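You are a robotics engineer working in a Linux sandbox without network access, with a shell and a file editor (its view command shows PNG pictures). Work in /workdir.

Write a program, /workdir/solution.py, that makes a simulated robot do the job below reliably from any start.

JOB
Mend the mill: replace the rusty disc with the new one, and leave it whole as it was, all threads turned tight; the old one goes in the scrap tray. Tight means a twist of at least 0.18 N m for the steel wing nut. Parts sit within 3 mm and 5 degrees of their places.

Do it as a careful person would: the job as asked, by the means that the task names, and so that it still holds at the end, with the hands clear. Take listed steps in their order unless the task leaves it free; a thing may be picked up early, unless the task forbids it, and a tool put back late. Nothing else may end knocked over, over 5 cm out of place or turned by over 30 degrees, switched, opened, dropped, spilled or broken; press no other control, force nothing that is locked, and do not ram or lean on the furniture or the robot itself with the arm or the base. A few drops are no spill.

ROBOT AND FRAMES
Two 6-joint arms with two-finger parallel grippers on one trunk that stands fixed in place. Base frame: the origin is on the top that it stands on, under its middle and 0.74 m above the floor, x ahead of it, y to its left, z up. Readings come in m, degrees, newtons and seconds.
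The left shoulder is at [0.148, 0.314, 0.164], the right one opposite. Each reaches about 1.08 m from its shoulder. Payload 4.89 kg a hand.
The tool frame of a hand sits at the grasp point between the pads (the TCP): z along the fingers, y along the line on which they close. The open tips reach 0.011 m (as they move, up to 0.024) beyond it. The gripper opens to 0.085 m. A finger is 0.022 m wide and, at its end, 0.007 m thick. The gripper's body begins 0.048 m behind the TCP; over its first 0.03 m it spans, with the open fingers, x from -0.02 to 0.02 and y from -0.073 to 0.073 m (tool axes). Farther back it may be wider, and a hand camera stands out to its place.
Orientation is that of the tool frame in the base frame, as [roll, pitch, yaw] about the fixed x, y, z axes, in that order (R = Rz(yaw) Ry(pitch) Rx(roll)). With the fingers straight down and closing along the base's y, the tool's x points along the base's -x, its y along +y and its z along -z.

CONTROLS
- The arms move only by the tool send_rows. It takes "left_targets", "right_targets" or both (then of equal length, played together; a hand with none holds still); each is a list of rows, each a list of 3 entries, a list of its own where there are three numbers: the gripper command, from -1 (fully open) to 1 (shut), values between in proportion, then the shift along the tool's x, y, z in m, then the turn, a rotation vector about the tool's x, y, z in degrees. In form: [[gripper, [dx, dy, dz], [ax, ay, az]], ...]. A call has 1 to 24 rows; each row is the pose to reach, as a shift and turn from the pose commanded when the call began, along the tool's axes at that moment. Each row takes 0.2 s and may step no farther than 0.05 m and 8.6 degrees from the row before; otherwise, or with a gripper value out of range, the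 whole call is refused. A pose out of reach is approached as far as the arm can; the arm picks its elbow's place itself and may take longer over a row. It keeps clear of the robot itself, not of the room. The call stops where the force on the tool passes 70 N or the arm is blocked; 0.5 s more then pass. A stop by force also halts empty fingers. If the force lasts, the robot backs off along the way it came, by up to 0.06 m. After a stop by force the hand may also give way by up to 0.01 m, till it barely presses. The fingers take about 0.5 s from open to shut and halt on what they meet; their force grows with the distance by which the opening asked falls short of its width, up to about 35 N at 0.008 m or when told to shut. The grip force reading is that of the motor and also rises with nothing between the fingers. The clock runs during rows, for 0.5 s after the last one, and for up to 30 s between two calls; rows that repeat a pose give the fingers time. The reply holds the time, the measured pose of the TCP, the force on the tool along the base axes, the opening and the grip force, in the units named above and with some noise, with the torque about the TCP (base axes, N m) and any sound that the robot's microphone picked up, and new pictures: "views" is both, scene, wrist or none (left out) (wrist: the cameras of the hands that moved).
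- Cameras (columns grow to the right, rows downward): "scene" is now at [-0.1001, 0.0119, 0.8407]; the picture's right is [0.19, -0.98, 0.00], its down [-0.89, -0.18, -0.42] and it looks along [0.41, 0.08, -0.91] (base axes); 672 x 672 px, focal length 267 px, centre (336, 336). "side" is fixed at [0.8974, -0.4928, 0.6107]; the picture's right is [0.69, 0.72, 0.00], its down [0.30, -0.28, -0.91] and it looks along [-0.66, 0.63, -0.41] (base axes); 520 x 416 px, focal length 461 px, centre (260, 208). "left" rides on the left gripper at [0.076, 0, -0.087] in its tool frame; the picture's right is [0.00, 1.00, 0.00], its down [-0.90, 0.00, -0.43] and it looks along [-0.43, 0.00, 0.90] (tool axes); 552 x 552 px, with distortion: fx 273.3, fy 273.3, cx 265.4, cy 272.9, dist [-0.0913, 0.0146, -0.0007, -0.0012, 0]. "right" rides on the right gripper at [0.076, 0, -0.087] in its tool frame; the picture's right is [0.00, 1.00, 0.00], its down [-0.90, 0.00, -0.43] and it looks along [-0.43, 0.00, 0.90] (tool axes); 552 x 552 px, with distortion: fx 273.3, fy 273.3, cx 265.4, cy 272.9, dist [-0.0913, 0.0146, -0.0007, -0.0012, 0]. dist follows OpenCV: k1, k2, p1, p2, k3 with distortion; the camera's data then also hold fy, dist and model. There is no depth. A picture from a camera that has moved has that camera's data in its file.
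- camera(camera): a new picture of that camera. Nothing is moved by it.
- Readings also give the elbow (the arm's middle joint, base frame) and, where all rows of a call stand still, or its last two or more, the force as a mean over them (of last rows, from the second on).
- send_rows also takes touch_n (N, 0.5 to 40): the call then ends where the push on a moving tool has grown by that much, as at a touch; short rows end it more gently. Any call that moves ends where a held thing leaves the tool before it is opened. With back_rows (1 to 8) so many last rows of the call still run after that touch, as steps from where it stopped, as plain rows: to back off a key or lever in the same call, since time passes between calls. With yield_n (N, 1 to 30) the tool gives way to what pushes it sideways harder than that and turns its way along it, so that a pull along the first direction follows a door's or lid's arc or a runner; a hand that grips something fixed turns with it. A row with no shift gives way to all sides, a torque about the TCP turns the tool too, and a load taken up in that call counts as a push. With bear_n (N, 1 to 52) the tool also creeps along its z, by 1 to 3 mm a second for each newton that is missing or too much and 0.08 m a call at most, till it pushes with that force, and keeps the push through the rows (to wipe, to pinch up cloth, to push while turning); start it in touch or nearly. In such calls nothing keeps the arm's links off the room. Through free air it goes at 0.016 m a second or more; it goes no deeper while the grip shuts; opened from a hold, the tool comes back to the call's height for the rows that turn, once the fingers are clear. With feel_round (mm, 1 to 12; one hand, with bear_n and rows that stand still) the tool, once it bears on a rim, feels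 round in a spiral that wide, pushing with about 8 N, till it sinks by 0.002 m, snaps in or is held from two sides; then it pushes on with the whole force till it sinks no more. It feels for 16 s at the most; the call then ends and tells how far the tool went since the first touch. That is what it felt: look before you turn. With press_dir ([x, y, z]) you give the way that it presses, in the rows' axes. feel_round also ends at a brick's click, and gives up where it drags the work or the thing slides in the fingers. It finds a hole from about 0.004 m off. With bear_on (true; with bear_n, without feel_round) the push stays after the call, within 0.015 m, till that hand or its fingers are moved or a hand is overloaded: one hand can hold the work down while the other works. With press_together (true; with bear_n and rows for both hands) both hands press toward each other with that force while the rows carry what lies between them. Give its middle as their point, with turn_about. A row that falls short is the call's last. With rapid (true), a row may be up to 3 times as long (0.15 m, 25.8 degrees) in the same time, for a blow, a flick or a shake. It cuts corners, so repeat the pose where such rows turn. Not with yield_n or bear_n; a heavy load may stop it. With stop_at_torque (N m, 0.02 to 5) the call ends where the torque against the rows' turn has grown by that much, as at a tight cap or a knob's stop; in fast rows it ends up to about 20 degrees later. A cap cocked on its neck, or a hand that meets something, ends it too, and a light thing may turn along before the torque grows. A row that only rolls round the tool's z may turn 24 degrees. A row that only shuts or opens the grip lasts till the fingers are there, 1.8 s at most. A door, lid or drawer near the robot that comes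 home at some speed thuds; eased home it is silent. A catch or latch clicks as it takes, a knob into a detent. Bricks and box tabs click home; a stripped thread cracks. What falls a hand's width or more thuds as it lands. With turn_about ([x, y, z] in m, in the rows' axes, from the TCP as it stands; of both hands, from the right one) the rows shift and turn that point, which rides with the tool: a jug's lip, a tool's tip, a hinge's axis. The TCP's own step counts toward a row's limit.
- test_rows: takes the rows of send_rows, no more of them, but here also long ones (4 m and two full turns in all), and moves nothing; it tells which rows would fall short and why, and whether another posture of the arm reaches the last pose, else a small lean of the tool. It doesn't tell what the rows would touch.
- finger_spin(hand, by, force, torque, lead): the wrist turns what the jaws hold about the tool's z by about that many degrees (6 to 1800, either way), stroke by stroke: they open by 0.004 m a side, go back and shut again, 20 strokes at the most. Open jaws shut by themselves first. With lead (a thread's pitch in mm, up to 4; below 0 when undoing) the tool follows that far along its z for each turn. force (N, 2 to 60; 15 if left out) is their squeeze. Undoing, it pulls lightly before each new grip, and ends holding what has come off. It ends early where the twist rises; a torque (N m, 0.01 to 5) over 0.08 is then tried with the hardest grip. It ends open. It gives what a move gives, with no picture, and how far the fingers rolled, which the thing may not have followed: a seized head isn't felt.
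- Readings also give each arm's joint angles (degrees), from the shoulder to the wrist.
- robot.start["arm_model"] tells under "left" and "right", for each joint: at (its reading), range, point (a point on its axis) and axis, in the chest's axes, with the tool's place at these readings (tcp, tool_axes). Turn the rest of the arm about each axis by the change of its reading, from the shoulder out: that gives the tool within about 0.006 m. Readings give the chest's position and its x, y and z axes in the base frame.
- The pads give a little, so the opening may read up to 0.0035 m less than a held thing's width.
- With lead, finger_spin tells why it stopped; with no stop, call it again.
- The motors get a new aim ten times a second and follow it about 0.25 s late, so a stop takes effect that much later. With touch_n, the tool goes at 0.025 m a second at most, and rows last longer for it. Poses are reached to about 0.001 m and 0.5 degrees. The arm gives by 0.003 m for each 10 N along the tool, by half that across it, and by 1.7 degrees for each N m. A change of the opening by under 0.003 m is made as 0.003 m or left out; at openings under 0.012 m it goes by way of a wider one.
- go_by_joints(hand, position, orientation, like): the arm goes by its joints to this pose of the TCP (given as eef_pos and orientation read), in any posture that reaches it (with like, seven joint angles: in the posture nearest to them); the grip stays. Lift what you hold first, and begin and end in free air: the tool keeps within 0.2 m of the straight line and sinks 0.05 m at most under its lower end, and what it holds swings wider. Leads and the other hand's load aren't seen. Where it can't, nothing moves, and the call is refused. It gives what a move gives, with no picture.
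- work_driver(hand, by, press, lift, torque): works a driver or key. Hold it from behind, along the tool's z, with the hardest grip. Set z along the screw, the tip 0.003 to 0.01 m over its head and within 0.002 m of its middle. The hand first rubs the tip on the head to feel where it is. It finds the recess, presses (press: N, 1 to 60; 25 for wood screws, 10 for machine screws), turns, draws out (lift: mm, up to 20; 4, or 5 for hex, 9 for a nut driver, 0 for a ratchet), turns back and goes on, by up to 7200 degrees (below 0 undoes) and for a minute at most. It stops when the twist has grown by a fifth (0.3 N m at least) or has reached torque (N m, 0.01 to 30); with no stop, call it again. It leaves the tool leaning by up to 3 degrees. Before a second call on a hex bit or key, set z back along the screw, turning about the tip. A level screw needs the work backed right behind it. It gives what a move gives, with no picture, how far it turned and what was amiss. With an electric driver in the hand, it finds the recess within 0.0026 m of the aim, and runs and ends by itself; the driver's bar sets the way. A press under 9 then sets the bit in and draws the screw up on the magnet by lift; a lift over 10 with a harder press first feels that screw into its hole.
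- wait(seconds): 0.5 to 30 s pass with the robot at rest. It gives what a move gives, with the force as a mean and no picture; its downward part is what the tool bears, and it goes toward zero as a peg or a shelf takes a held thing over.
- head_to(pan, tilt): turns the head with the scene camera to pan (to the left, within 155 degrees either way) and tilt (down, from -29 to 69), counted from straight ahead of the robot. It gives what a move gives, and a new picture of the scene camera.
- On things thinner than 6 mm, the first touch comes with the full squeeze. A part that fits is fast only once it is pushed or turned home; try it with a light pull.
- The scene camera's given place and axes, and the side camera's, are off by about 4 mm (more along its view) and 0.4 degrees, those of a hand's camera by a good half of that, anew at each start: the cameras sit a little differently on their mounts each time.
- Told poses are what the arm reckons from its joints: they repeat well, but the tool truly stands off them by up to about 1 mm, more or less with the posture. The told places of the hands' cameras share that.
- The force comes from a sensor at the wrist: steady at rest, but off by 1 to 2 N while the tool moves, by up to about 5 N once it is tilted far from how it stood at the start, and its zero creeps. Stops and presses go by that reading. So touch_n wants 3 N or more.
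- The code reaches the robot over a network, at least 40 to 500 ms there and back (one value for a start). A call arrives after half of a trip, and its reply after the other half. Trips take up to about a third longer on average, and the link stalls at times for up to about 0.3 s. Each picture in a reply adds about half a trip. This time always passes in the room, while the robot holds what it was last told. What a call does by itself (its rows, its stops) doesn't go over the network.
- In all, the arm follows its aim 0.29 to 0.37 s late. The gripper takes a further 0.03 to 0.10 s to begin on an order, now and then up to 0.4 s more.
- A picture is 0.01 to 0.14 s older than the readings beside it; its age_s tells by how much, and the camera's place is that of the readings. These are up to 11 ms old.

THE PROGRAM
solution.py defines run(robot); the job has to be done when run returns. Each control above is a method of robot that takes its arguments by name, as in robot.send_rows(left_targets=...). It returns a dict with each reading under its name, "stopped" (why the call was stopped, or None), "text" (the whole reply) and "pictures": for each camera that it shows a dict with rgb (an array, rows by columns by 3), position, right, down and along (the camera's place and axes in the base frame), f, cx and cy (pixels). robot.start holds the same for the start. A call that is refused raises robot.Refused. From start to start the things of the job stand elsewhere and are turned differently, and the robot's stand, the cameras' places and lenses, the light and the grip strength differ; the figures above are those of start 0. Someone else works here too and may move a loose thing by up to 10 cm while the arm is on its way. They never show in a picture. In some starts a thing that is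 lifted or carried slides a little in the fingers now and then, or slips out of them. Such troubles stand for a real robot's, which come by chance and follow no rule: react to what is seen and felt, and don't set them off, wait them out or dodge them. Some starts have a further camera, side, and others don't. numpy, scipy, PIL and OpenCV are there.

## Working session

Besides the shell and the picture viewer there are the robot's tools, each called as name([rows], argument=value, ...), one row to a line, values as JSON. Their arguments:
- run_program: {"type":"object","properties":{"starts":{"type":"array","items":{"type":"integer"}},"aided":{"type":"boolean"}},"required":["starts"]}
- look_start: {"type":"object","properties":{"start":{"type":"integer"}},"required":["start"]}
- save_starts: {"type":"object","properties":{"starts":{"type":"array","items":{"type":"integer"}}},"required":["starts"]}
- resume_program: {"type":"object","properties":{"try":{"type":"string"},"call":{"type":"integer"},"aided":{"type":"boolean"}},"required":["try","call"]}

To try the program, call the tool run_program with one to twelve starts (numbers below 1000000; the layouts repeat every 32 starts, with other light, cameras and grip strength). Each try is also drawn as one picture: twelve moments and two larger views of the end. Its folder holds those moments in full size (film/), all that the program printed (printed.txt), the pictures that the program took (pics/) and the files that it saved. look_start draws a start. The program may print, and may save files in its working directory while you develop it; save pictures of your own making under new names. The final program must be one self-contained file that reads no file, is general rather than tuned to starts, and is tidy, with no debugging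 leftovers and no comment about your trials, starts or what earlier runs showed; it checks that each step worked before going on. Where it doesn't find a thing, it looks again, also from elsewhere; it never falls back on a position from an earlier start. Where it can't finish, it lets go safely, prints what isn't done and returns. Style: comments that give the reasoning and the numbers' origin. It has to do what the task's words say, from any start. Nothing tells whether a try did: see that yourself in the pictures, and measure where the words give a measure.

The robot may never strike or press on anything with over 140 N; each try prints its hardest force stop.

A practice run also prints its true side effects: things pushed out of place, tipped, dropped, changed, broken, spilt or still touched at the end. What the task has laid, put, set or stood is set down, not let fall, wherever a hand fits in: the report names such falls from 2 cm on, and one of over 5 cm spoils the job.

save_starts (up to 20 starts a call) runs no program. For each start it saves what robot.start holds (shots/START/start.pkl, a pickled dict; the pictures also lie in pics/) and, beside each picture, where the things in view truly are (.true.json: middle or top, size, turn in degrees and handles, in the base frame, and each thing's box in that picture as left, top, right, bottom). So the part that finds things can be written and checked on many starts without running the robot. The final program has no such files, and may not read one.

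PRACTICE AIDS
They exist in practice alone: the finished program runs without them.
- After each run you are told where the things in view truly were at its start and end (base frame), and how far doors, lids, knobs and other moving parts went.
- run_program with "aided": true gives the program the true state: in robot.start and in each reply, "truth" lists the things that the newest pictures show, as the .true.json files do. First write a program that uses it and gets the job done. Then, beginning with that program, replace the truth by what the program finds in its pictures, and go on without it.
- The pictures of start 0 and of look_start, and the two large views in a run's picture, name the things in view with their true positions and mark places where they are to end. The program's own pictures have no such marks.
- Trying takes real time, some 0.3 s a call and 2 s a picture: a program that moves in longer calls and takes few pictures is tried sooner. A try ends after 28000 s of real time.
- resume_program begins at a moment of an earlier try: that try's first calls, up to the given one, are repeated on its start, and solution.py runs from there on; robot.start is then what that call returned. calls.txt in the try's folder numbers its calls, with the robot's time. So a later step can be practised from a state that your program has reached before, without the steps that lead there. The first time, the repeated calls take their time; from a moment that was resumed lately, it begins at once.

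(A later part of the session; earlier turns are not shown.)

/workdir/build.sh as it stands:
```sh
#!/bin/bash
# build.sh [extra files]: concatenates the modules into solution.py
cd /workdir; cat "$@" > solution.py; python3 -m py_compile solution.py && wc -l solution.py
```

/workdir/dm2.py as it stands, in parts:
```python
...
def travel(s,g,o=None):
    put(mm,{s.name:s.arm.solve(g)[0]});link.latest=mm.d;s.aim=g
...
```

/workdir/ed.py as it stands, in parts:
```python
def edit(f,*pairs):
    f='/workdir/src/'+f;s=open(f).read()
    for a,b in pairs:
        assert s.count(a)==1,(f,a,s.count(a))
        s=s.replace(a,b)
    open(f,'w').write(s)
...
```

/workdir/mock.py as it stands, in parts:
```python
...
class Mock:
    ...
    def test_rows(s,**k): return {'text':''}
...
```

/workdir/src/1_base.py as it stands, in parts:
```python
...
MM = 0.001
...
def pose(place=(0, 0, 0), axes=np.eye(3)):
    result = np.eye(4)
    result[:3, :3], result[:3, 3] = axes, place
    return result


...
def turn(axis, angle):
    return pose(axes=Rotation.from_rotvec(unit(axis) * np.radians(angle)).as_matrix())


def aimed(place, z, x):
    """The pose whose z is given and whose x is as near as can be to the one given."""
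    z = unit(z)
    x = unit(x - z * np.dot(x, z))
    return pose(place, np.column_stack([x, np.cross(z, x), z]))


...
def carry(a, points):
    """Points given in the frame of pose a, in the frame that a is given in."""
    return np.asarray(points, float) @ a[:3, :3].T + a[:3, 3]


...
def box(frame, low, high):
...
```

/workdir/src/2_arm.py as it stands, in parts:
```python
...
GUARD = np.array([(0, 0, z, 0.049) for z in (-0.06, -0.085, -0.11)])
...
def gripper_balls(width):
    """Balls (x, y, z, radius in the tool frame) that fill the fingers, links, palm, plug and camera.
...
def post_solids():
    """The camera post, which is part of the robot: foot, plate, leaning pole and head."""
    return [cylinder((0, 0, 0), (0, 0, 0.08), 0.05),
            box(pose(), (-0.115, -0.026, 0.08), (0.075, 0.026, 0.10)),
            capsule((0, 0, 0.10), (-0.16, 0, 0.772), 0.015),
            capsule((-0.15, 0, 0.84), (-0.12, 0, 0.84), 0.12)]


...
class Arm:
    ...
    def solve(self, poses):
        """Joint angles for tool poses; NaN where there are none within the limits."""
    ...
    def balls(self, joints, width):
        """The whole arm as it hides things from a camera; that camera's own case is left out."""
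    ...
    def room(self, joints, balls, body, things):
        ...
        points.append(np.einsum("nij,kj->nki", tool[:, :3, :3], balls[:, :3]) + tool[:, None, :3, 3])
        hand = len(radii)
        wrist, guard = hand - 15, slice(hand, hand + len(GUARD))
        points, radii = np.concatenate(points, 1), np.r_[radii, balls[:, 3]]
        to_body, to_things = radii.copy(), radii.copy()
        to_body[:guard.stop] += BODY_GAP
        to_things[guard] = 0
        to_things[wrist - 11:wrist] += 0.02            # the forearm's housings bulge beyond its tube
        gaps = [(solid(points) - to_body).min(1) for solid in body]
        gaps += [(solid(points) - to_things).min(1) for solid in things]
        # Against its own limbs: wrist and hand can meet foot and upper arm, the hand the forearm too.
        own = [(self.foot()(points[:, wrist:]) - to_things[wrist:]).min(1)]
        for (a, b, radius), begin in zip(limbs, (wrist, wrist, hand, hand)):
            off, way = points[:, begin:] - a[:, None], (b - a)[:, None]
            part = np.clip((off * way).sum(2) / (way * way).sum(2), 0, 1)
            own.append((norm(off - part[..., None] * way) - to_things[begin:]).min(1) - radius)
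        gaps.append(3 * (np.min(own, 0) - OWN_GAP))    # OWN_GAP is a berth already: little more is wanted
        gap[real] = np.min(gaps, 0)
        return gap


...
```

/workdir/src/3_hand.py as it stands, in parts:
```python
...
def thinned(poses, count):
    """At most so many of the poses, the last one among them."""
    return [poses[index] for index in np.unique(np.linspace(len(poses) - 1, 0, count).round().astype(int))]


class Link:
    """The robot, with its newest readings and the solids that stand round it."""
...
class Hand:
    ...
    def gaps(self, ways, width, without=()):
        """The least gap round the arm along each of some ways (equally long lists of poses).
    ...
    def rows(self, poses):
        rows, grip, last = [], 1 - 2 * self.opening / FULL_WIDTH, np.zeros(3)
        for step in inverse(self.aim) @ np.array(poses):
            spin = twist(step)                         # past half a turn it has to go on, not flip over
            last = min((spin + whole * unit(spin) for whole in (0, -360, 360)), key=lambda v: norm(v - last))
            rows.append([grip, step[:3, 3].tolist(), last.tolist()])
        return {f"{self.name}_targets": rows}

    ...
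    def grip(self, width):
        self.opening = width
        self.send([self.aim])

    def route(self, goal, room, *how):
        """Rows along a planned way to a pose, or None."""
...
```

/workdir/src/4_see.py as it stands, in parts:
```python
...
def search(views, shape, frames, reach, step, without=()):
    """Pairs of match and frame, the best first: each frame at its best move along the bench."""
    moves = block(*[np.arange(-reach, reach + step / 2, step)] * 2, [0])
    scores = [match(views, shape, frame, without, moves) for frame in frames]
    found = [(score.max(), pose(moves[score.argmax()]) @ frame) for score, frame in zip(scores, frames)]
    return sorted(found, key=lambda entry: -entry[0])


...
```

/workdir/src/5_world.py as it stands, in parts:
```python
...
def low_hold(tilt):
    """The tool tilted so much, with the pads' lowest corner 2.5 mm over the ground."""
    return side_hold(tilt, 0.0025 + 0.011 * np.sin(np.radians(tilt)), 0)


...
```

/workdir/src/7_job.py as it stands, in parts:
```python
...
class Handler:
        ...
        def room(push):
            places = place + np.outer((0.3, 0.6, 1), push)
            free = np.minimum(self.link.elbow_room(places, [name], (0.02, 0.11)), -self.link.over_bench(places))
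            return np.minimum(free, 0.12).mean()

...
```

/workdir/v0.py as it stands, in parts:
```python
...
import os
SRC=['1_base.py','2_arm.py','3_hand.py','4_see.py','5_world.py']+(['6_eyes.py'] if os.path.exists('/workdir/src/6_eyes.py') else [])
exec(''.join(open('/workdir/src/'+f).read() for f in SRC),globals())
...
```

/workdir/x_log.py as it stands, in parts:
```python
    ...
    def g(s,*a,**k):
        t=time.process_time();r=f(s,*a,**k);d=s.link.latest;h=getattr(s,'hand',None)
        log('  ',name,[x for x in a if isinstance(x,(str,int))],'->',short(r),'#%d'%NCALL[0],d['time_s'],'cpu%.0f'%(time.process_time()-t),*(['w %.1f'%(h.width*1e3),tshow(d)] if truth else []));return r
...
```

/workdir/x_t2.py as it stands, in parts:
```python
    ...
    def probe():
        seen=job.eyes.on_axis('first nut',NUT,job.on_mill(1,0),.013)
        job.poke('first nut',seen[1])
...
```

```bash
cd /workdir; cat x_gap.py | head -50; cat /tmp/dm_a.txt; cat h.py | head -40
```

```text
import re
np.set_printoptions(precision=4,suppress=True,linewidth=200)
def gp(c,beta,phi,u=-X):
    up=turn(u,phi)[:3,:3]@Z;b=np.radians(beta);z=-(np.cos(b)*u+np.sin(b)*up)
    return aimed(c-z*0.01,z,-u)
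def run(robot):
    L=Link(robot);l,r=L.hands['left'],L.hands['right']
    L.things['deck']=[box(pose(),(-.1,-.6,-.04),(.6,.6,0)),box(pose(),(0.1,-.1,0),(.4,.1,.26)),box(pose(),(0.25,0,0),(.6,.6,.28))]
    r.travel(aimed((0.25,-0.25,0.4),-Z,X+0.3*Y*-1))
    l.travel(l.arm.tools([75,0,30,120,125,90])[0]);print(l.joints,L.latest['time_s'])
    robot.camera(camera='scene')
    r.travel(gp(np.array([0.2,-0.1,0.35]),90,0));print(r.joints,L.latest['time_s'])
    import sys
    for w in (0.03,):
      r.grip(w)
      for y in (0,-0.06,0.06,0.16):
        for beta,phi in ((90,0),(75,0),(70,0),(70,10),(70,20),(70,-20),(55,30),(110,0),(90,35)):
            P=[gp(np.array([0.2,y,0.125]),beta,phi)]+[gp(np.array([0.11-0.005*k,y,0.125]),beta,phi) for k in range(23)]
            back=inverse(r.aim);rows=[[1-2*w/.085,(back@p)[:3,3].tolist(),twist(back@p).tolist()] for p in P]
            t=robot.test_rows(right_targets=rows)['text']
            g=r.gaps(P,without=['deck'])+SELF_GAP
            m=re.search(r'row (\d+): ([^;)]*)',t)
            if m:
                k=int(m.group(1))-1;print(y,beta,phi,'row',k,'gap before/at',(g[max(k-1,0):k+1]*1e3).round(0),m.group(2))
            else: print(y,beta,phi,'free, min gap',(g.min()*1e3).round(0))
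      y from -0.46 to 0.3
-0.09 ############################### | ##################s#O##########
-0.07 ##################ss########### | #O##O###########sssss##########
-0.04 ssOO#############    ########## | #sOOs####s#######    O#########
-0.02 X  SO####  #####     ########## | X  Ss###s  s####     ###O######
# offline: rebuild the program's state at a recorded picture, on a kinematic mock
import sys,time,glob,types,numpy as np,mock,sh2,vis
from PIL import Image,ImageDraw
np.set_printoptions(precision=2,suppress=True,linewidth=200)
exec(''.join(open(f).read() for f in sorted(glob.glob('/workdir/src/*.py'))),globals())
def put(m,joints,width=None):
    for h,q in joints.items():
        T=m.T[h]=m.arm[h].tools(q)[0];m.d[h+'_eef_pos']=T[:3,3].tolist();m.d[h+'_orientation']=Rotation.from_matrix(T[:3,:3]).as_euler('xyz',degrees=True).tolist()
        m.d[h+'_joint angles']=np.insert(q,2,0).tolist()
def view_of(job,s):
    H=job.link.hands;robot=np.vstack([post_balls(),*(h.arm.balls(s['joints'][n],s['width'] if n==s['hand'] else .085) for n,h in H.items())])
    v=View(H[s['hand']],s['pic'],robot,job.link.shapes);v.rgb=s['pic']['rgb'];return v
def rebuild(run,k,L=None):
    L=L or sh2.load(run);s=L[k];m=mock.Mock(3,globals());put(m,s['joints']);m.d[s['hand']+'_width']=s['width'];m.start=m.d
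    job=Job(m);e=job.eyes;link=job.link;e.hand=link.hands[L[2]['hand']];e.hand.opening=s['width'];t=s if k>6 or len(L)<8 else L[7]
    e.hand.mount_error=next(x['mount'] for x in L[max(k,7):]+[s] if x['hand']==e.hand.name)
    e.set_mill(t['mill'],t['bench']);e.views=[view_of(job,x) for x in L[:7]]
    link.things['room']=bench_solids(e.bench,np.sign(e.hand.arm.shoulder@e.bench[:3,1]));link.over_bench=box(e.bench,(-BENCH_DEPTH,-BENCH_HALF,-1),(0,BENCH_HALF,2));e.map_bench()
    if 'rusty disc' not in s['frames']: link.forget('rusty disc')
    for n,f in s['frames'].items():
        if n=='yoke': job.slide=(inverse(e.mill)@f)[2,3];link.record('yoke',YOKE,f,yoke_solids(e.mill,job.slide))
        elif n!='mill': (NUT if 'nut' in n else DISC if 'disc' in n else TRAY).record(link,n,f)
    return job,L
def why(hand,q,**k):
    b=gripper_balls(hand.width);r={n:hand.arm.room(q,b,[],s)[0] for n,s in hand.link.things.items()}
    r.update(post=hand.arm.room(q,b,post_solids(),[])[0],other=hand.arm.room(q,b,hand.other.solids,[])[0],own=hand.arm.room(q,b,[],[])[0])
    return {n:int(v*1e3) for n,v in sorted(r.items(),key=lambda x:x[1])[:4]}
def overlay(view,items,box=None,z=2):
    I=Image.fromarray(view.rgb);box=box or (0,0,552,552)
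    I=I.crop(box).resize((int((box[2]-box[0])*z),int((box[3]-box[1])*z)),Image.BICUBIC);d=ImageDraw.Draw(I)
    for shape,frame,wo in items:
        p,a,_=view.outline(shape,frame,wo)
        for u,v in (view.project(carry(frame,p))-box[:2])*z: d.ellipse([u-1,v-1,u+1,v+1],fill=(0,255,255))
    return I
def around(view,p,r):
    u,v=view.project(np.array(p)).astype(int);return (u-r,v-r,u+r,v+r)
def map_picture(e,z=3):
    cells=e.cells();out=[]
    for view in e.views:
        shown=view.shows(cells.reshape(-1,3),margin=.008).reshape(cells.shape[:2]);rgb=sample(view.rgb,view.project(cells))*shown[...,None];out.append(rgb)
```

```bash
cd /workdir && cat > x_probe.py <<'EOF'
import re
np.set_printoptions(precision=0,suppress=True,linewidth=200)
def run(robot):
    L=Link(robot);l,r=L.hands['left'],L.hands['right']
    L.things['deck']=[box(pose(),(-.1,-.6,-.04),(.6,.6,0)),box(pose(),(0.1,-.1,0),(.4,.2,.26)),box(pose(),(0.25,0,0),(.6,.6,.28))]
    foot=r.arm.shoulder*(1,1,0);print(foot)
    r.travel(aimed((0.2,-0.2,0.3),-Z,X));r.grip(0.05)
    out=open('probe.txt','w')
    for a in (-60,-20,20,60):
      d=np.array([np.sin(np.radians(a)),np.cos(np.radians(a)),0]);base=np.degrees(np.arctan2(d[1],d[0]))
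      for off,tilt,flip in product((-120,-90,-60,-30,0,30,60,90,120),(0,20,40,60,75),(0,180)):
        R=np.arange(.17,.075,-.005)
        P=[pose(foot+d*x)@turn(Z,base+off)@low_hold(tilt)@turn(Z,flip) for x in R]
        q=r.arm.solve(P);g=r.room(.05,without=['deck'])(q)
        ok=np.flatnonzero(~np.isnan(q[:,0]))
        if not len(ok) or ok[0]>0 or g[0]<0: continue
        lead=r.route(P[0],r.room(.05,without=['deck']))
        if lead is None: continue
        n=len(P);rows=thinned(lead,24-n)+P
        try: t=robot.test_rows(**r.rows(rows))['text']
        except robot.Refused as e: t='REF '+str(e)
        m=re.search(r'row (\d+): ([^;)]*)',t);k=int(m.group(1))-1-(len(rows)-n) if m else n
        mine=int(np.argmax(g<0)) if (g<0).any() else n;ik=int(np.argmax(np.isnan(q[:,0]))) if np.isnan(q[:,0]).any() else n
        f=lambda i:int(round(R[min(max(i-1,0),n-1)]*1e3))
        print(a,off,tilt,flip,'ctl',f(k) if k>0 else 'lead','mine',f(mine),'ik',f(ik),m.group(2) if m else t[:40],file=out,flush=True)
EOF
./build.sh src/*.py x_probe.py; cat /tmp/dm_a.txt
```

```text
2112 solution.py
      y from -0.46 to 0.3
-0.09 ############################### | ##################s#O##########
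-0.07 ##################ss########### | #O##O###########sssss##########
-0.04 ssOO#############    ########## | #sOOs####s#######    O#########
-0.02 X  SO####  #####     ########## | X  Ss###s  s####     ###O######
 0.01      O###  #####     #######  # |      OO##  s####     ss###ss  #
```

run_program(starts=[272])

```text
start 272: the program ran to its end; ended at 34 s after 112 calls; force stops 0; side effects: none; picture: runs/051_start272/film.png
truly, at the start (base frame, m): new disc middle [0.109, -0.128, 0.021], turned 142.0 degrees; mill yoke middle [0.092, 0.1, 0.124], turned 180.0 degrees; steel wing nut middle [0.066, 0.04, 0.125], turned 177.0 degrees; steel wing nut middle [0.066, 0.16, 0.125], turned 177.0 degrees; rusty disc middle [0.108, 0.1, 0.124], turned 0.0 degrees; nix scrap top [0.086, 0.211, 0.004], turned -114.0 degrees; leaflet middle [0.354, 0.406, 0.133], turned -82.0 degrees
truly, at the end (base frame, m): new disc middle [0.109, -0.128, 0.021], turned 142.0 degrees; mill yoke middle [0.092, 0.1, 0.124], turned 180.0 degrees; steel wing nut middle [0.066, 0.04, 0.125], turned 177.0 degrees; steel wing nut middle [0.066, 0.16, 0.125], turned 177.0 degrees; rusty disc middle [0.108, 0.1, 0.124], turned 0.0 degrees; nix scrap top [0.086, 0.211, 0.004], turned -114.0 degrees; leaflet middle [0.354, 0.406, 0.133], turned -82.0 degrees; hand mill crank middle [0.315, 0.099, 0.053], turned to 0.0 degrees (shut 0.0, open 360.0)
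truly, parts that move: hand mill crank turns from 0 (shut) to 360 (open) degrees: 0 at the start, 0 to 0 on the way, 0 at the end
[ 0. -0.  0.]
```

```bash
cd /workdir && cat runs/051_start272/probe.txt | head -150; cp old/final_047.py solution.py
```

```text
-60 -90 75 180 ctl 145 mine 140 ik 75 the arm would meet the robot's body
-60 -60 40 180 ctl 160 mine 170 ik 100 the arm would meet the robot's body
-60 -60 60 180 ctl 115 mine 125 ik 75 the arm would meet the robot's body
-60 -30 20 0 ctl 145 mine 160 ik 160 the arm would meet the robot's body
-60 -30 40 180 ctl 110 mine 130 ik 80 the arm would meet the robot's body
-60 -30 60 180 ctl 95 mine 110 ik 75 the arm would meet the robot's body
-60 -30 75 180 ctl 80 mine 110 ik 75 the arm would meet the robot's body
-60 0 20 0 ctl 140 mine 155 ik 155 the arm would meet the robot's body
-60 0 20 180 ctl 140 mine 165 ik 155 the arm would meet the robot's body
-60 0 40 0 ctl 95 mine 100 ik 75 the arm would meet the robot's body
-60 0 40 180 ctl 95 mine 110 ik 75 the arm would meet the robot's body
-60 0 60 0 ctl 85 mine 95 ik 75 the arm would meet the robot's body
-60 0 60 180 ctl 85 mine 95 ik 75 the arm would meet the robot's body
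-60 0 75 180 ctl 75 mine 95 ik 75 every row is in reach
-60 30 20 0 ctl 155 mine 170 ik 170 the arm would meet the robot's body
-60 30 20 180 ctl 155 mine 170 ik 170 the arm would meet the robot's body
-60 30 40 0 ctl 110 mine 115 ik 90 the arm would meet the robot's body
-60 30 40 180 ctl 110 mine 115 ik 90 the arm would meet the robot's body
-60 30 60 0 ctl 105 mine 110 ik 75 the arm would meet the robot's body
-60 30 60 180 ctl 105 mine 110 ik 75 the arm would meet the robot's body
-60 30 75 0 ctl 90 mine 110 ik 75 the arm would meet the robot's body
-60 30 75 180 ctl 90 mine 110 ik 75 the arm would meet the robot's body
-60 60 40 0 ctl 135 mine 135 ik 135 the arm would meet the robot's body
-60 60 40 180 ctl 135 mine 135 ik 135 the arm would meet the robot's body
-60 60 60 0 ctl 120 mine 125 ik 75 the arm would meet the robot's body
-60 60 75 0 ctl 110 mine 125 ik 125 the arm would meet the robot's body
-60 60 75 180 ctl 110 mine 125 ik 125 the arm would meet the robot's body
-20 -90 75 180 ctl 135 mine 140 ik 75 the arm would meet the robot's body
-20 -60 40 180 ctl 160 mine 170 ik 100 the arm would meet the robot's body
-20 -60 60 180 ctl 115 mine 125 ik 75 the arm would meet the robot's body
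-20 -60 75 180 ctl 100 mine 120 ik 75 the arm would meet the robot's body
-20 -30 20 0 ctl 145 mine 160 ik 160 the arm would meet the robot's body
-20 -30 40 180 ctl 110 mine 130 ik 80 the arm would meet the robot's body
-20 0 20 0 ctl 140 mine 155 ik 155 the arm would meet the robot's body
-20 0 20 180 ctl 140 mine 165 ik 155 the arm would meet the robot's body
-20 0 40 0 ctl 90 mine 100 ik 75 the arm would meet the robot's body
-20 0 40 180 ctl 90 mine 110 ik 75 the arm would meet the robot's body
-20 0 60 0 ctl 85 mine 95 ik 75 the arm would meet the robot's body
-20 0 60 180 ctl 85 mine 95 ik 75 the arm would meet the robot's body
-20 30 20 0 ctl 155 mine 170 ik 170 the arm would meet the robot's body
-20 30 20 180 ctl 155 mine 170 ik 170 the arm would meet the robot's body
-20 30 40 0 ctl 105 mine 115 ik 90 the arm would meet the robot's body
-20 30 40 180 ctl 105 mine 115 ik 90 the arm would meet the robot's body
-20 30 60 0 ctl 95 mine 110 ik 75 the arm would meet the robot's body
-20 30 60 180 ctl 95 mine 110 ik 75 the arm would meet the robot's body
-20 30 75 0 ctl 75 mine 110 ik 75 every row is in reach
-20 30 75 180 ctl 75 mine 110 ik 75 every row is in reach
-20 60 40 0 ctl 125 mine 135 ik 135 the arm would meet the robot's body
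-20 60 40 180 ctl 125 mine 135 ik 135 the arm would meet the robot's body
-20 60 60 0 ctl 115 mine 125 ik 75 the arm would meet the robot's body
-20 60 75 0 ctl 95 mine 120 ik 75 the arm would meet the robot's body
-20 60 75 180 ctl 95 mine 120 ik 75 the arm would meet the robot's body
-20 90 60 0 ctl 145 mine 145 ik 140 the arm would meet the robot's body
-20 90 75 0 ctl 135 mine 140 ik 75 the arm would meet the robot's body
20 -90 75 180 ctl 150 mine 140 ik 75 the arm would meet the robot's body
20 -60 40 180 ctl 160 mine 170 ik 100 the arm would meet the robot's body
20 -60 60 180 ctl 120 mine 125 ik 75 the arm would meet the robot's body
20 -60 75 180 ctl 110 mine 120 ik 75 the arm would meet the robot's body
20 -30 20 0 ctl 145 mine 160 ik 160 the arm would meet the robot's body
20 -30 40 180 ctl 110 mine 130 ik 80 the arm would meet the robot's body
20 -30 60 180 ctl 100 mine 110 ik 75 the arm would meet the robot's body
20 -30 75 180 ctl 85 mine 110 ik 75 the arm would meet the robot's body
20 0 20 0 ctl 140 mine 155 ik 155 the arm would meet the robot's body
20 0 20 180 ctl 140 mine 165 ik 155 the arm would meet the robot's body
20 0 40 0 ctl 95 mine 100 ik 75 the arm would meet the robot's body
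20 0 40 180 ctl 95 mine 110 ik 75 the arm would meet the robot's body
20 0 60 0 ctl 85 mine 95 ik 75 the arm would meet the robot's body
20 0 60 180 ctl 85 mine 95 ik 75 the arm would meet the robot's body
20 0 75 180 ctl 75 mine 95 ik 75 every row is in reach
20 30 20 0 ctl 155 mine 170 ik 170 the arm would meet the robot's body
20 30 20 180 ctl 155 mine 170 ik 170 the arm would meet the robot's body
20 30 40 0 ctl 100 mine 115 ik 90 the arm would meet the robot's body
20 30 40 180 ctl 100 mine 115 ik 90 the arm would meet the robot's body
20 60 40 0 ctl 125 mine 135 ik 135 the arm would meet the robot's body
20 60 40 180 ctl 125 mine 135 ik 135 the arm would meet the robot's body
20 60 60 0 ctl 115 mine 125 ik 75 the arm would meet the robot's body
20 90 60 0 ctl 150 mine 145 ik 140 the arm would meet the robot's body
20 90 75 0 ctl 145 mine 140 ik 75 the arm would meet the robot's body
60 -90 75 180 ctl 145 mine 140 ik 75 the arm would meet the robot's body
60 -60 40 180 ctl 160 mine 170 ik 100 the arm would meet the robot's body
60 -60 60 180 ctl 115 mine 125 ik 75 the arm would meet the robot's body
60 -60 75 180 ctl 105 mine 120 ik 75 the arm would meet the robot's body
60 -30 20 0 ctl lead mine 160 ik 160 joint 6 at its end (1 is at the shoulder
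60 -30 40 180 ctl 110 mine 130 ik 80 the arm would meet the robot's body
60 -30 60 180 ctl 95 mine 110 ik 75 the arm would meet the robot's body
60 -30 75 180 ctl 80 mine 110 ik 75 the arm would meet the robot's body
60 0 20 0 ctl 140 mine 155 ik 155 the arm would meet the robot's body
60 0 20 180 ctl 140 mine 165 ik 155 the arm would meet the robot's body
60 0 40 0 ctl 95 mine 100 ik 75 the arm would meet the robot's body
60 0 40 180 ctl 95 mine 110 ik 75 the arm would meet the robot's body
60 0 60 0 ctl 85 mine 95 ik 75 the arm would meet the robot's body
60 0 60 180 ctl 85 mine 95 ik 75 the arm would meet the robot's body
60 0 75 180 ctl 75 mine 95 ik 75 every row is in reach
60 30 20 0 ctl 155 mine 170 ik 170 the arm would meet the robot's body
60 30 20 180 ctl 155 mine 170 ik 170 the arm would meet the robot's body
60 30 40 0 ctl 110 mine 115 ik 90 the arm would meet the robot's body
60 30 40 180 ctl 110 mine 115 ik 90 the arm would meet the robot's body
60 30 60 0 ctl 100 mine 110 ik 75 the arm would meet the robot's body
60 30 60 180 ctl 100 mine 110 ik 75 the arm would meet the robot's body
60 30 75 0 ctl 85 mine 110 ik 75 the arm would meet the robot's body
60 30 75 180 ctl 85 mine 110 ik 75 the arm would meet the robot's body
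60 60 40 0 ctl 130 mine 135 ik 135 the arm would meet the robot's body
60 60 40 180 ctl 130 mine 135 ik 135 the arm would meet the robot's body
60 60 60 0 ctl 120 mine 125 ik 75 the arm would meet the robot's body
60 60 75 0 ctl 110 mine 120 ik 75 the arm would meet the robot's body
60 60 75 180 ctl 110 mine 120 ik 75 the arm would meet the robot's body
60 90 60 0 ctl 155 mine 145 ik 140 the arm would meet the robot's body
60 90 75 0 ctl 150 mine 140 ik 75 the arm would meet the robot's body
```

```bash
cd /workdir && pkill -f dm2.py; cat ed.py; cat > ft.py <<'EOF'
from h import *
m=mock.Mock(272,globals());L=Link(m);r=L.hands['right'];foot=r.arm.shoulder*(1,1,0)
rows=[l.split() for l in open('runs/051_start272/probe.txt') if 'lead' not in l]
R=np.arange(.17,.075,-.005);D=[]
for w in rows:
    a,off,tilt,flip=map(int,w[:4]);ctl=int(w[5])
    d=np.array([np.sin(np.radians(a)),np.cos(np.radians(a)),0]);base=np.degrees(np.arctan2(d[1],d[0]))
    P=[pose(foot+d*x)@turn(Z,base+off)@low_hold(tilt)@turn(Z,flip) for x in R]
    g=r.arm.room(r.arm.solve(P),gripper_balls(.05),post_solids(),[])
    mine=int(np.argmax(g<0)) if (g<0).any() else len(R);mine=round(R[max(mine-1,0)]*1e3)
    D.append(mine-ctl)
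    if a in(20,-60): print(a,off,tilt,flip,'ctl',ctl,'mine',mine,'old',w[7],'<<<' if mine<ctl else '')
print(np.unique(D,return_counts=True))
EOF
python3 - <<'EOF'
from ed import *
edit('2_arm.py',("""        gaps = [(solid(points) - to_body).min(1) for solid in body]
        gaps += [(solid(points) - to_things).min(1) for solid in things]
        # Against its own limbs: wrist and hand can meet foot and upper arm, the hand the forearm too.
        own = [(self.foot()(points[:, wrist:]) - to_things[wrist:]).min(1)]
""","""        gaps = [(solid(points) - to_body).min(1) for solid in body]
        gaps += [(solid(points) - to_things).min(1) for solid in things]
        # Against its own limbs: wrist and hand can meet foot and upper arm, the hand the forearm too.
        # The controller lets the fingers come right up to the foot, so they can get what lies there.
        to_foot = self.foot()(points[:, wrist:]) - to_things[wrist:]
        gaps.append(to_foot.min(1))
        own = [to_foot[:, np.r_[np.ones(hand - wrist, bool), balls[:, 2] < -0.055]].min(1)]
"""))
EOF
python3 ft.py
```

```text
def edit(f,*pairs):
    f='/workdir/src/'+f;s=open(f).read()
    for a,b in pairs:
        assert s.count(a)==1,(f,a,s.count(a))
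        s=s.replace(a,b)
    open(f,'w').write(s)
def cut(f,a,b,new=''):
    f='/workdir/src/'+f;s=open(f).read();i=s.index(a);j=s.index(b,i) if b else len(s);open(f,'w').write(s[:i]+new+s[j:])
-60 -90 75 180 ctl 145 mine 135 old 140 <<<
-60 -60 40 180 ctl 160 mine 170 old 170 
-60 -60 60 180 ctl 115 mine 110 old 125 <<<
-60 -30 20 0 ctl 145 mine 160 old 160 
-60 -30 40 180 ctl 110 mine 130 old 130 
-60 -30 60 180 ctl 95 mine 85 old 110 <<<
-60 -30 75 180 ctl 80 mine 80 old 110 
-60 0 20 0 ctl 140 mine 155 old 155 
-60 0 20 180 ctl 140 mine 165 old 165 
-60 0 40 0 ctl 95 mine 75 old 100 <<<
-60 0 40 180 ctl 95 mine 110 old 110 
-60 0 60 0 ctl 85 mine 75 old 95 <<<
-60 0 60 180 ctl 85 mine 75 old 95 <<<
-60 0 75 180 ctl 75 mine 75 old 95 
-60 30 20 0 ctl 155 mine 170 old 170 
-60 30 20 180 ctl 155 mine 170 old 170 
-60 30 40 0 ctl 110 mine 90 old 115 <<<
-60 30 40 180 ctl 110 mine 105 old 115 <<<
-60 30 60 0 ctl 105 mine 85 old 110 <<<
-60 30 60 180 ctl 105 mine 85 old 110 <<<
-60 30 75 0 ctl 90 mine 80 old 110 <<<
-60 30 75 180 ctl 90 mine 80 old 110 <<<
-60 60 40 0 ctl 135 mine 135 old 135 
-60 60 40 180 ctl 135 mine 135 old 135 
-60 60 60 0 ctl 120 mine 100 old 125 <<<
-60 60 75 0 ctl 110 mine 125 old 125 
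-60 60 75 180 ctl 110 mine 125 old 125 
20 -90 75 180 ctl 150 mine 135 old 140 <<<
20 -60 40 180 ctl 160 mine 170 old 170 
20 -60 60 180 ctl 120 mine 110 old 125 <<<
20 -60 75 180 ctl 110 mine 95 old 120 <<<
20 -30 20 0 ctl 145 mine 160 old 160 
20 -30 40 180 ctl 110 mine 130 old 130 
20 -30 60 180 ctl 100 mine 85 old 110 <<<
20 -30 75 180 ctl 85 mine 80 old 110 <<<
20 0 20 0 ctl 140 mine 155 old 155 
20 0 20 180 ctl 140 mine 165 old 165 
20 0 40 0 ctl 95 mine 75 old 100 <<<
20 0 40 180 ctl 95 mine 110 old 110 
20 0 60 0 ctl 85 mine 75 old 95 <<<
20 0 60 180 ctl 85 mine 75 old 95 <<<
20 0 75 180 ctl 75 mine 75 old 95 
20 30 20 0 ctl 155 mine 170 old 170 
20 30 20 180 ctl 155 mine 170 old 170 
20 30 40 0 ctl 100 mine 90 old 115 <<<
20 30 40 180 ctl 100 mine 105 old 115 
20 60 40 0 ctl 125 mine 135 old 135 
20 60 40 180 ctl 125 mine 135 old 135 
20 60 60 0 ctl 115 mine 100 old 125 <<<
20 90 60 0 ctl 150 mine 140 old 145 <<<
20 90 75 0 ctl 145 mine 120 old 140 <<<
(array([-30, -25, -20, -15, -10,  -5,   0,   5,  10,  15,  20,  25]), array([ 1,  1,  9, 13, 20, 10, 11,  5,  8, 20,  5,  4]))
```

```bash
cd /workdir && sed -i 's/balls\[:, 2\] < -0.055/balls[:, 2] < -0.02/' src/2_arm.py && python3 ft.py
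```

```text
-60 -90 75 180 ctl 145 mine 140 old 140 <<<
-60 -60 40 180 ctl 160 mine 170 old 170 
-60 -60 60 180 ctl 115 mine 110 old 125 <<<
-60 -30 20 0 ctl 145 mine 160 old 160 
-60 -30 40 180 ctl 110 mine 130 old 130 
-60 -30 60 180 ctl 95 mine 85 old 110 <<<
-60 -30 75 180 ctl 80 mine 80 old 110 
-60 0 20 0 ctl 140 mine 155 old 155 
-60 0 20 180 ctl 140 mine 165 old 165 
-60 0 40 0 ctl 95 mine 75 old 100 <<<
-60 0 40 180 ctl 95 mine 110 old 110 
-60 0 60 0 ctl 85 mine 75 old 95 <<<
-60 0 60 180 ctl 85 mine 75 old 95 <<<
-60 0 75 180 ctl 75 mine 75 old 95 
-60 30 20 0 ctl 155 mine 170 old 170 
-60 30 20 180 ctl 155 mine 170 old 170 
-60 30 40 0 ctl 110 mine 90 old 115 <<<
-60 30 40 180 ctl 110 mine 105 old 115 <<<
-60 30 60 0 ctl 105 mine 85 old 110 <<<
-60 30 60 180 ctl 105 mine 85 old 110 <<<
-60 30 75 0 ctl 90 mine 80 old 110 <<<
-60 30 75 180 ctl 90 mine 80 old 110 <<<
-60 60 40 0 ctl 135 mine 135 old 135 
-60 60 40 180 ctl 135 mine 135 old 135 
-60 60 60 0 ctl 120 mine 105 old 125 <<<
-60 60 75 0 ctl 110 mine 125 old 125 
-60 60 75 180 ctl 110 mine 125 old 125 
20 -90 75 180 ctl 150 mine 140 old 140 <<<
20 -60 40 180 ctl 160 mine 170 old 170 
20 -60 60 180 ctl 120 mine 110 old 125 <<<
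20 -60 75 180 ctl 110 mine 100 old 120 <<<
20 -30 20 0 ctl 145 mine 160 old 160 
20 -30 40 180 ctl 110 mine 130 old 130 
20 -30 60 180 ctl 100 mine 85 old 110 <<<
20 -30 75 180 ctl 85 mine 80 old 110 <<<
20 0 20 0 ctl 140 mine 155 old 155 
20 0 20 180 ctl 140 mine 165 old 165 
20 0 40 0 ctl 95 mine 75 old 100 <<<
20 0 40 180 ctl 95 mine 110 old 110 
20 0 60 0 ctl 85 mine 75 old 95 <<<
20 0 60 180 ctl 85 mine 75 old 95 <<<
20 0 75 180 ctl 75 mine 75 old 95 
20 30 20 0 ctl 155 mine 170 old 170 
20 30 20 180 ctl 155 mine 170 old 170 
20 30 40 0 ctl 100 mine 90 old 115 <<<
20 30 40 180 ctl 100 mine 105 old 115 
20 60 40 0 ctl 125 mine 135 old 135 
20 60 40 180 ctl 125 mine 135 old 135 
20 60 60 0 ctl 115 mine 105 old 125 <<<
20 90 60 0 ctl 150 mine 145 old 145 <<<
20 90 75 0 ctl 145 mine 140 old 140 <<<
(array([-20, -15, -10,  -5,   0,   5,  10,  15,  20,  25]), array([ 7,  7, 24, 13, 10,  9,  8, 20,  5,  4]))
```

```bash
cd /workdir && cat > ft2.py <<'EOF'
from h import *
m=mock.Mock(272,globals());L=Link(m);r=L.hands['right'];foot=r.arm.shoulder*(1,1,0)
rows=[l.split() for l in open('runs/051_start272/probe.txt') if 'lead' not in l]
B=gripper_balls(.05);F=r.arm.foot()
for w in rows:
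    a,off,tilt,flip=map(int,w[:4]);ctl=int(w[5])
    if tilt<40 or int(w[9])>ctl-5 or a not in (20,-60): continue
    d=np.array([np.sin(np.radians(a)),np.cos(np.radians(a)),0]);base=np.degrees(np.arctan2(d[1],d[0]))
    P=pose(foot+d*(ctl-2.5)*MM)@turn(Z,base+off)@low_hold(tilt)@turn(Z,flip)
    g=F(carry(P,B[:,:3]))-B[:,3]
    print(a,off,tilt,flip,ctl,'tips %.0f'%(1e3*g[B[:,2]>0].min()),'pads %.0f'%(1e3*g[(B[:,2]<=0)&(B[:,2]>-.02)].min()),'joint %.0f'%(1e3*g[(B[:,2]<=-.02)&(B[:,2]>-.04)].min()),'rest %.0f'%(1e3*g[(B[:,2]<=-.04)].min()),'guard %.0f'%(1e3*(F(carry(P,GUARD[:,:3]))-.049).min()),'tcp %.0f'%(1e3*F(P[:3,3])),'z-30 %.0f'%(1e3*F(carry(P,(0,0,-.03)))))
EOF
python3 ft2.py
```

```text
-60 -90 75 180 145 tips 35 pads 37 joint 29 rest 33 guard 45 tcp 74 z-30 82
-60 -60 40 180 160 tips 59 pads 63 joint 60 rest 66 guard 71 tcp 96 z-30 108
-60 -60 60 180 115 tips 16 pads 25 joint 32 rest 44 guard 43 tcp 54 z-30 72
-60 -30 40 180 110 tips 21 pads 32 joint 41 rest 31 guard 38 tcp 51 z-30 69
-60 -30 60 180 95 tips 10 pads 26 joint 42 rest 60 guard 41 tcp 41 z-30 65
-60 -30 75 180 80 tips -1 pads 16 joint 37 rest 57 guard 34 tcp 28 z-30 56
-60 0 40 0 95 tips 22 pads 34 joint 48 rest 53 guard 28 tcp 38 z-30 57
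-60 0 40 180 95 tips 22 pads 34 joint 48 rest 21 guard 28 tcp 38 z-30 57
-60 0 60 0 85 tips 15 pads 32 joint 52 rest 71 guard 36 tcp 33 z-30 59
-60 0 60 180 85 tips 15 pads 32 joint 52 rest 61 guard 36 tcp 33 z-30 59
-60 30 40 0 110 tips 21 pads 32 joint 41 rest 54 guard 38 tcp 51 z-30 69
-60 30 40 180 110 tips 21 pads 32 joint 41 rest 31 guard 38 tcp 51 z-30 69
-60 30 60 0 105 tips 20 pads 35 joint 51 rest 68 guard 51 tcp 51 z-30 75
-60 30 60 180 105 tips 20 pads 35 joint 51 rest 68 guard 51 tcp 51 z-30 75
-60 30 75 0 90 tips 8 pads 25 joint 45 rest 65 guard 44 tcp 38 z-30 65
-60 30 75 180 90 tips 8 pads 25 joint 45 rest 65 guard 44 tcp 38 z-30 65
-60 60 60 0 120 tips 21 pads 30 joint 36 rest 48 guard 47 tcp 59 z-30 77
20 -90 75 180 150 tips 40 pads 42 joint 34 rest 37 guard 49 tcp 79 z-30 87
20 -60 40 180 160 tips 59 pads 63 joint 60 rest 66 guard 71 tcp 96 z-30 108
20 -60 60 180 120 tips 21 pads 30 joint 36 rest 48 guard 47 tcp 59 z-30 77
20 -60 75 180 110 tips 13 pads 23 joint 34 rest 50 guard 45 tcp 51 z-30 71
20 -30 40 180 110 tips 21 pads 32 joint 41 rest 31 guard 38 tcp 51 z-30 69
20 -30 60 180 100 tips 15 pads 30 joint 46 rest 64 guard 46 tcp 46 z-30 70
20 -30 75 180 85 tips 3 pads 20 joint 41 rest 61 guard 39 tcp 33 z-30 60
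20 0 40 0 95 tips 22 pads 34 joint 48 rest 53 guard 28 tcp 38 z-30 57
20 0 40 180 95 tips 22 pads 34 joint 48 rest 21 guard 28 tcp 38 z-30 57
20 0 60 0 85 tips 15 pads 32 joint 52 rest 71 guard 36 tcp 33 z-30 59
20 0 60 180 85 tips 15 pads 32 joint 52 rest 61 guard 36 tcp 33 z-30 59
20 30 40 0 100 tips 12 pads 23 joint 32 rest 45 guard 28 tcp 41 z-30 59
20 30 40 180 100 tips 12 pads 23 joint 32 rest 21 guard 28 tcp 41 z-30 59
20 60 60 0 115 tips 16 pads 25 joint 32 rest 44 guard 43 tcp 54 z-30 72
20 90 60 0 150 tips 40 pads 41 joint 30 rest 32 guard 46 tcp 79 z-30 85
20 90 75 0 145 tips 35 pads 37 joint 29 rest 33 guard 45 tcp 74 z-30 82
```

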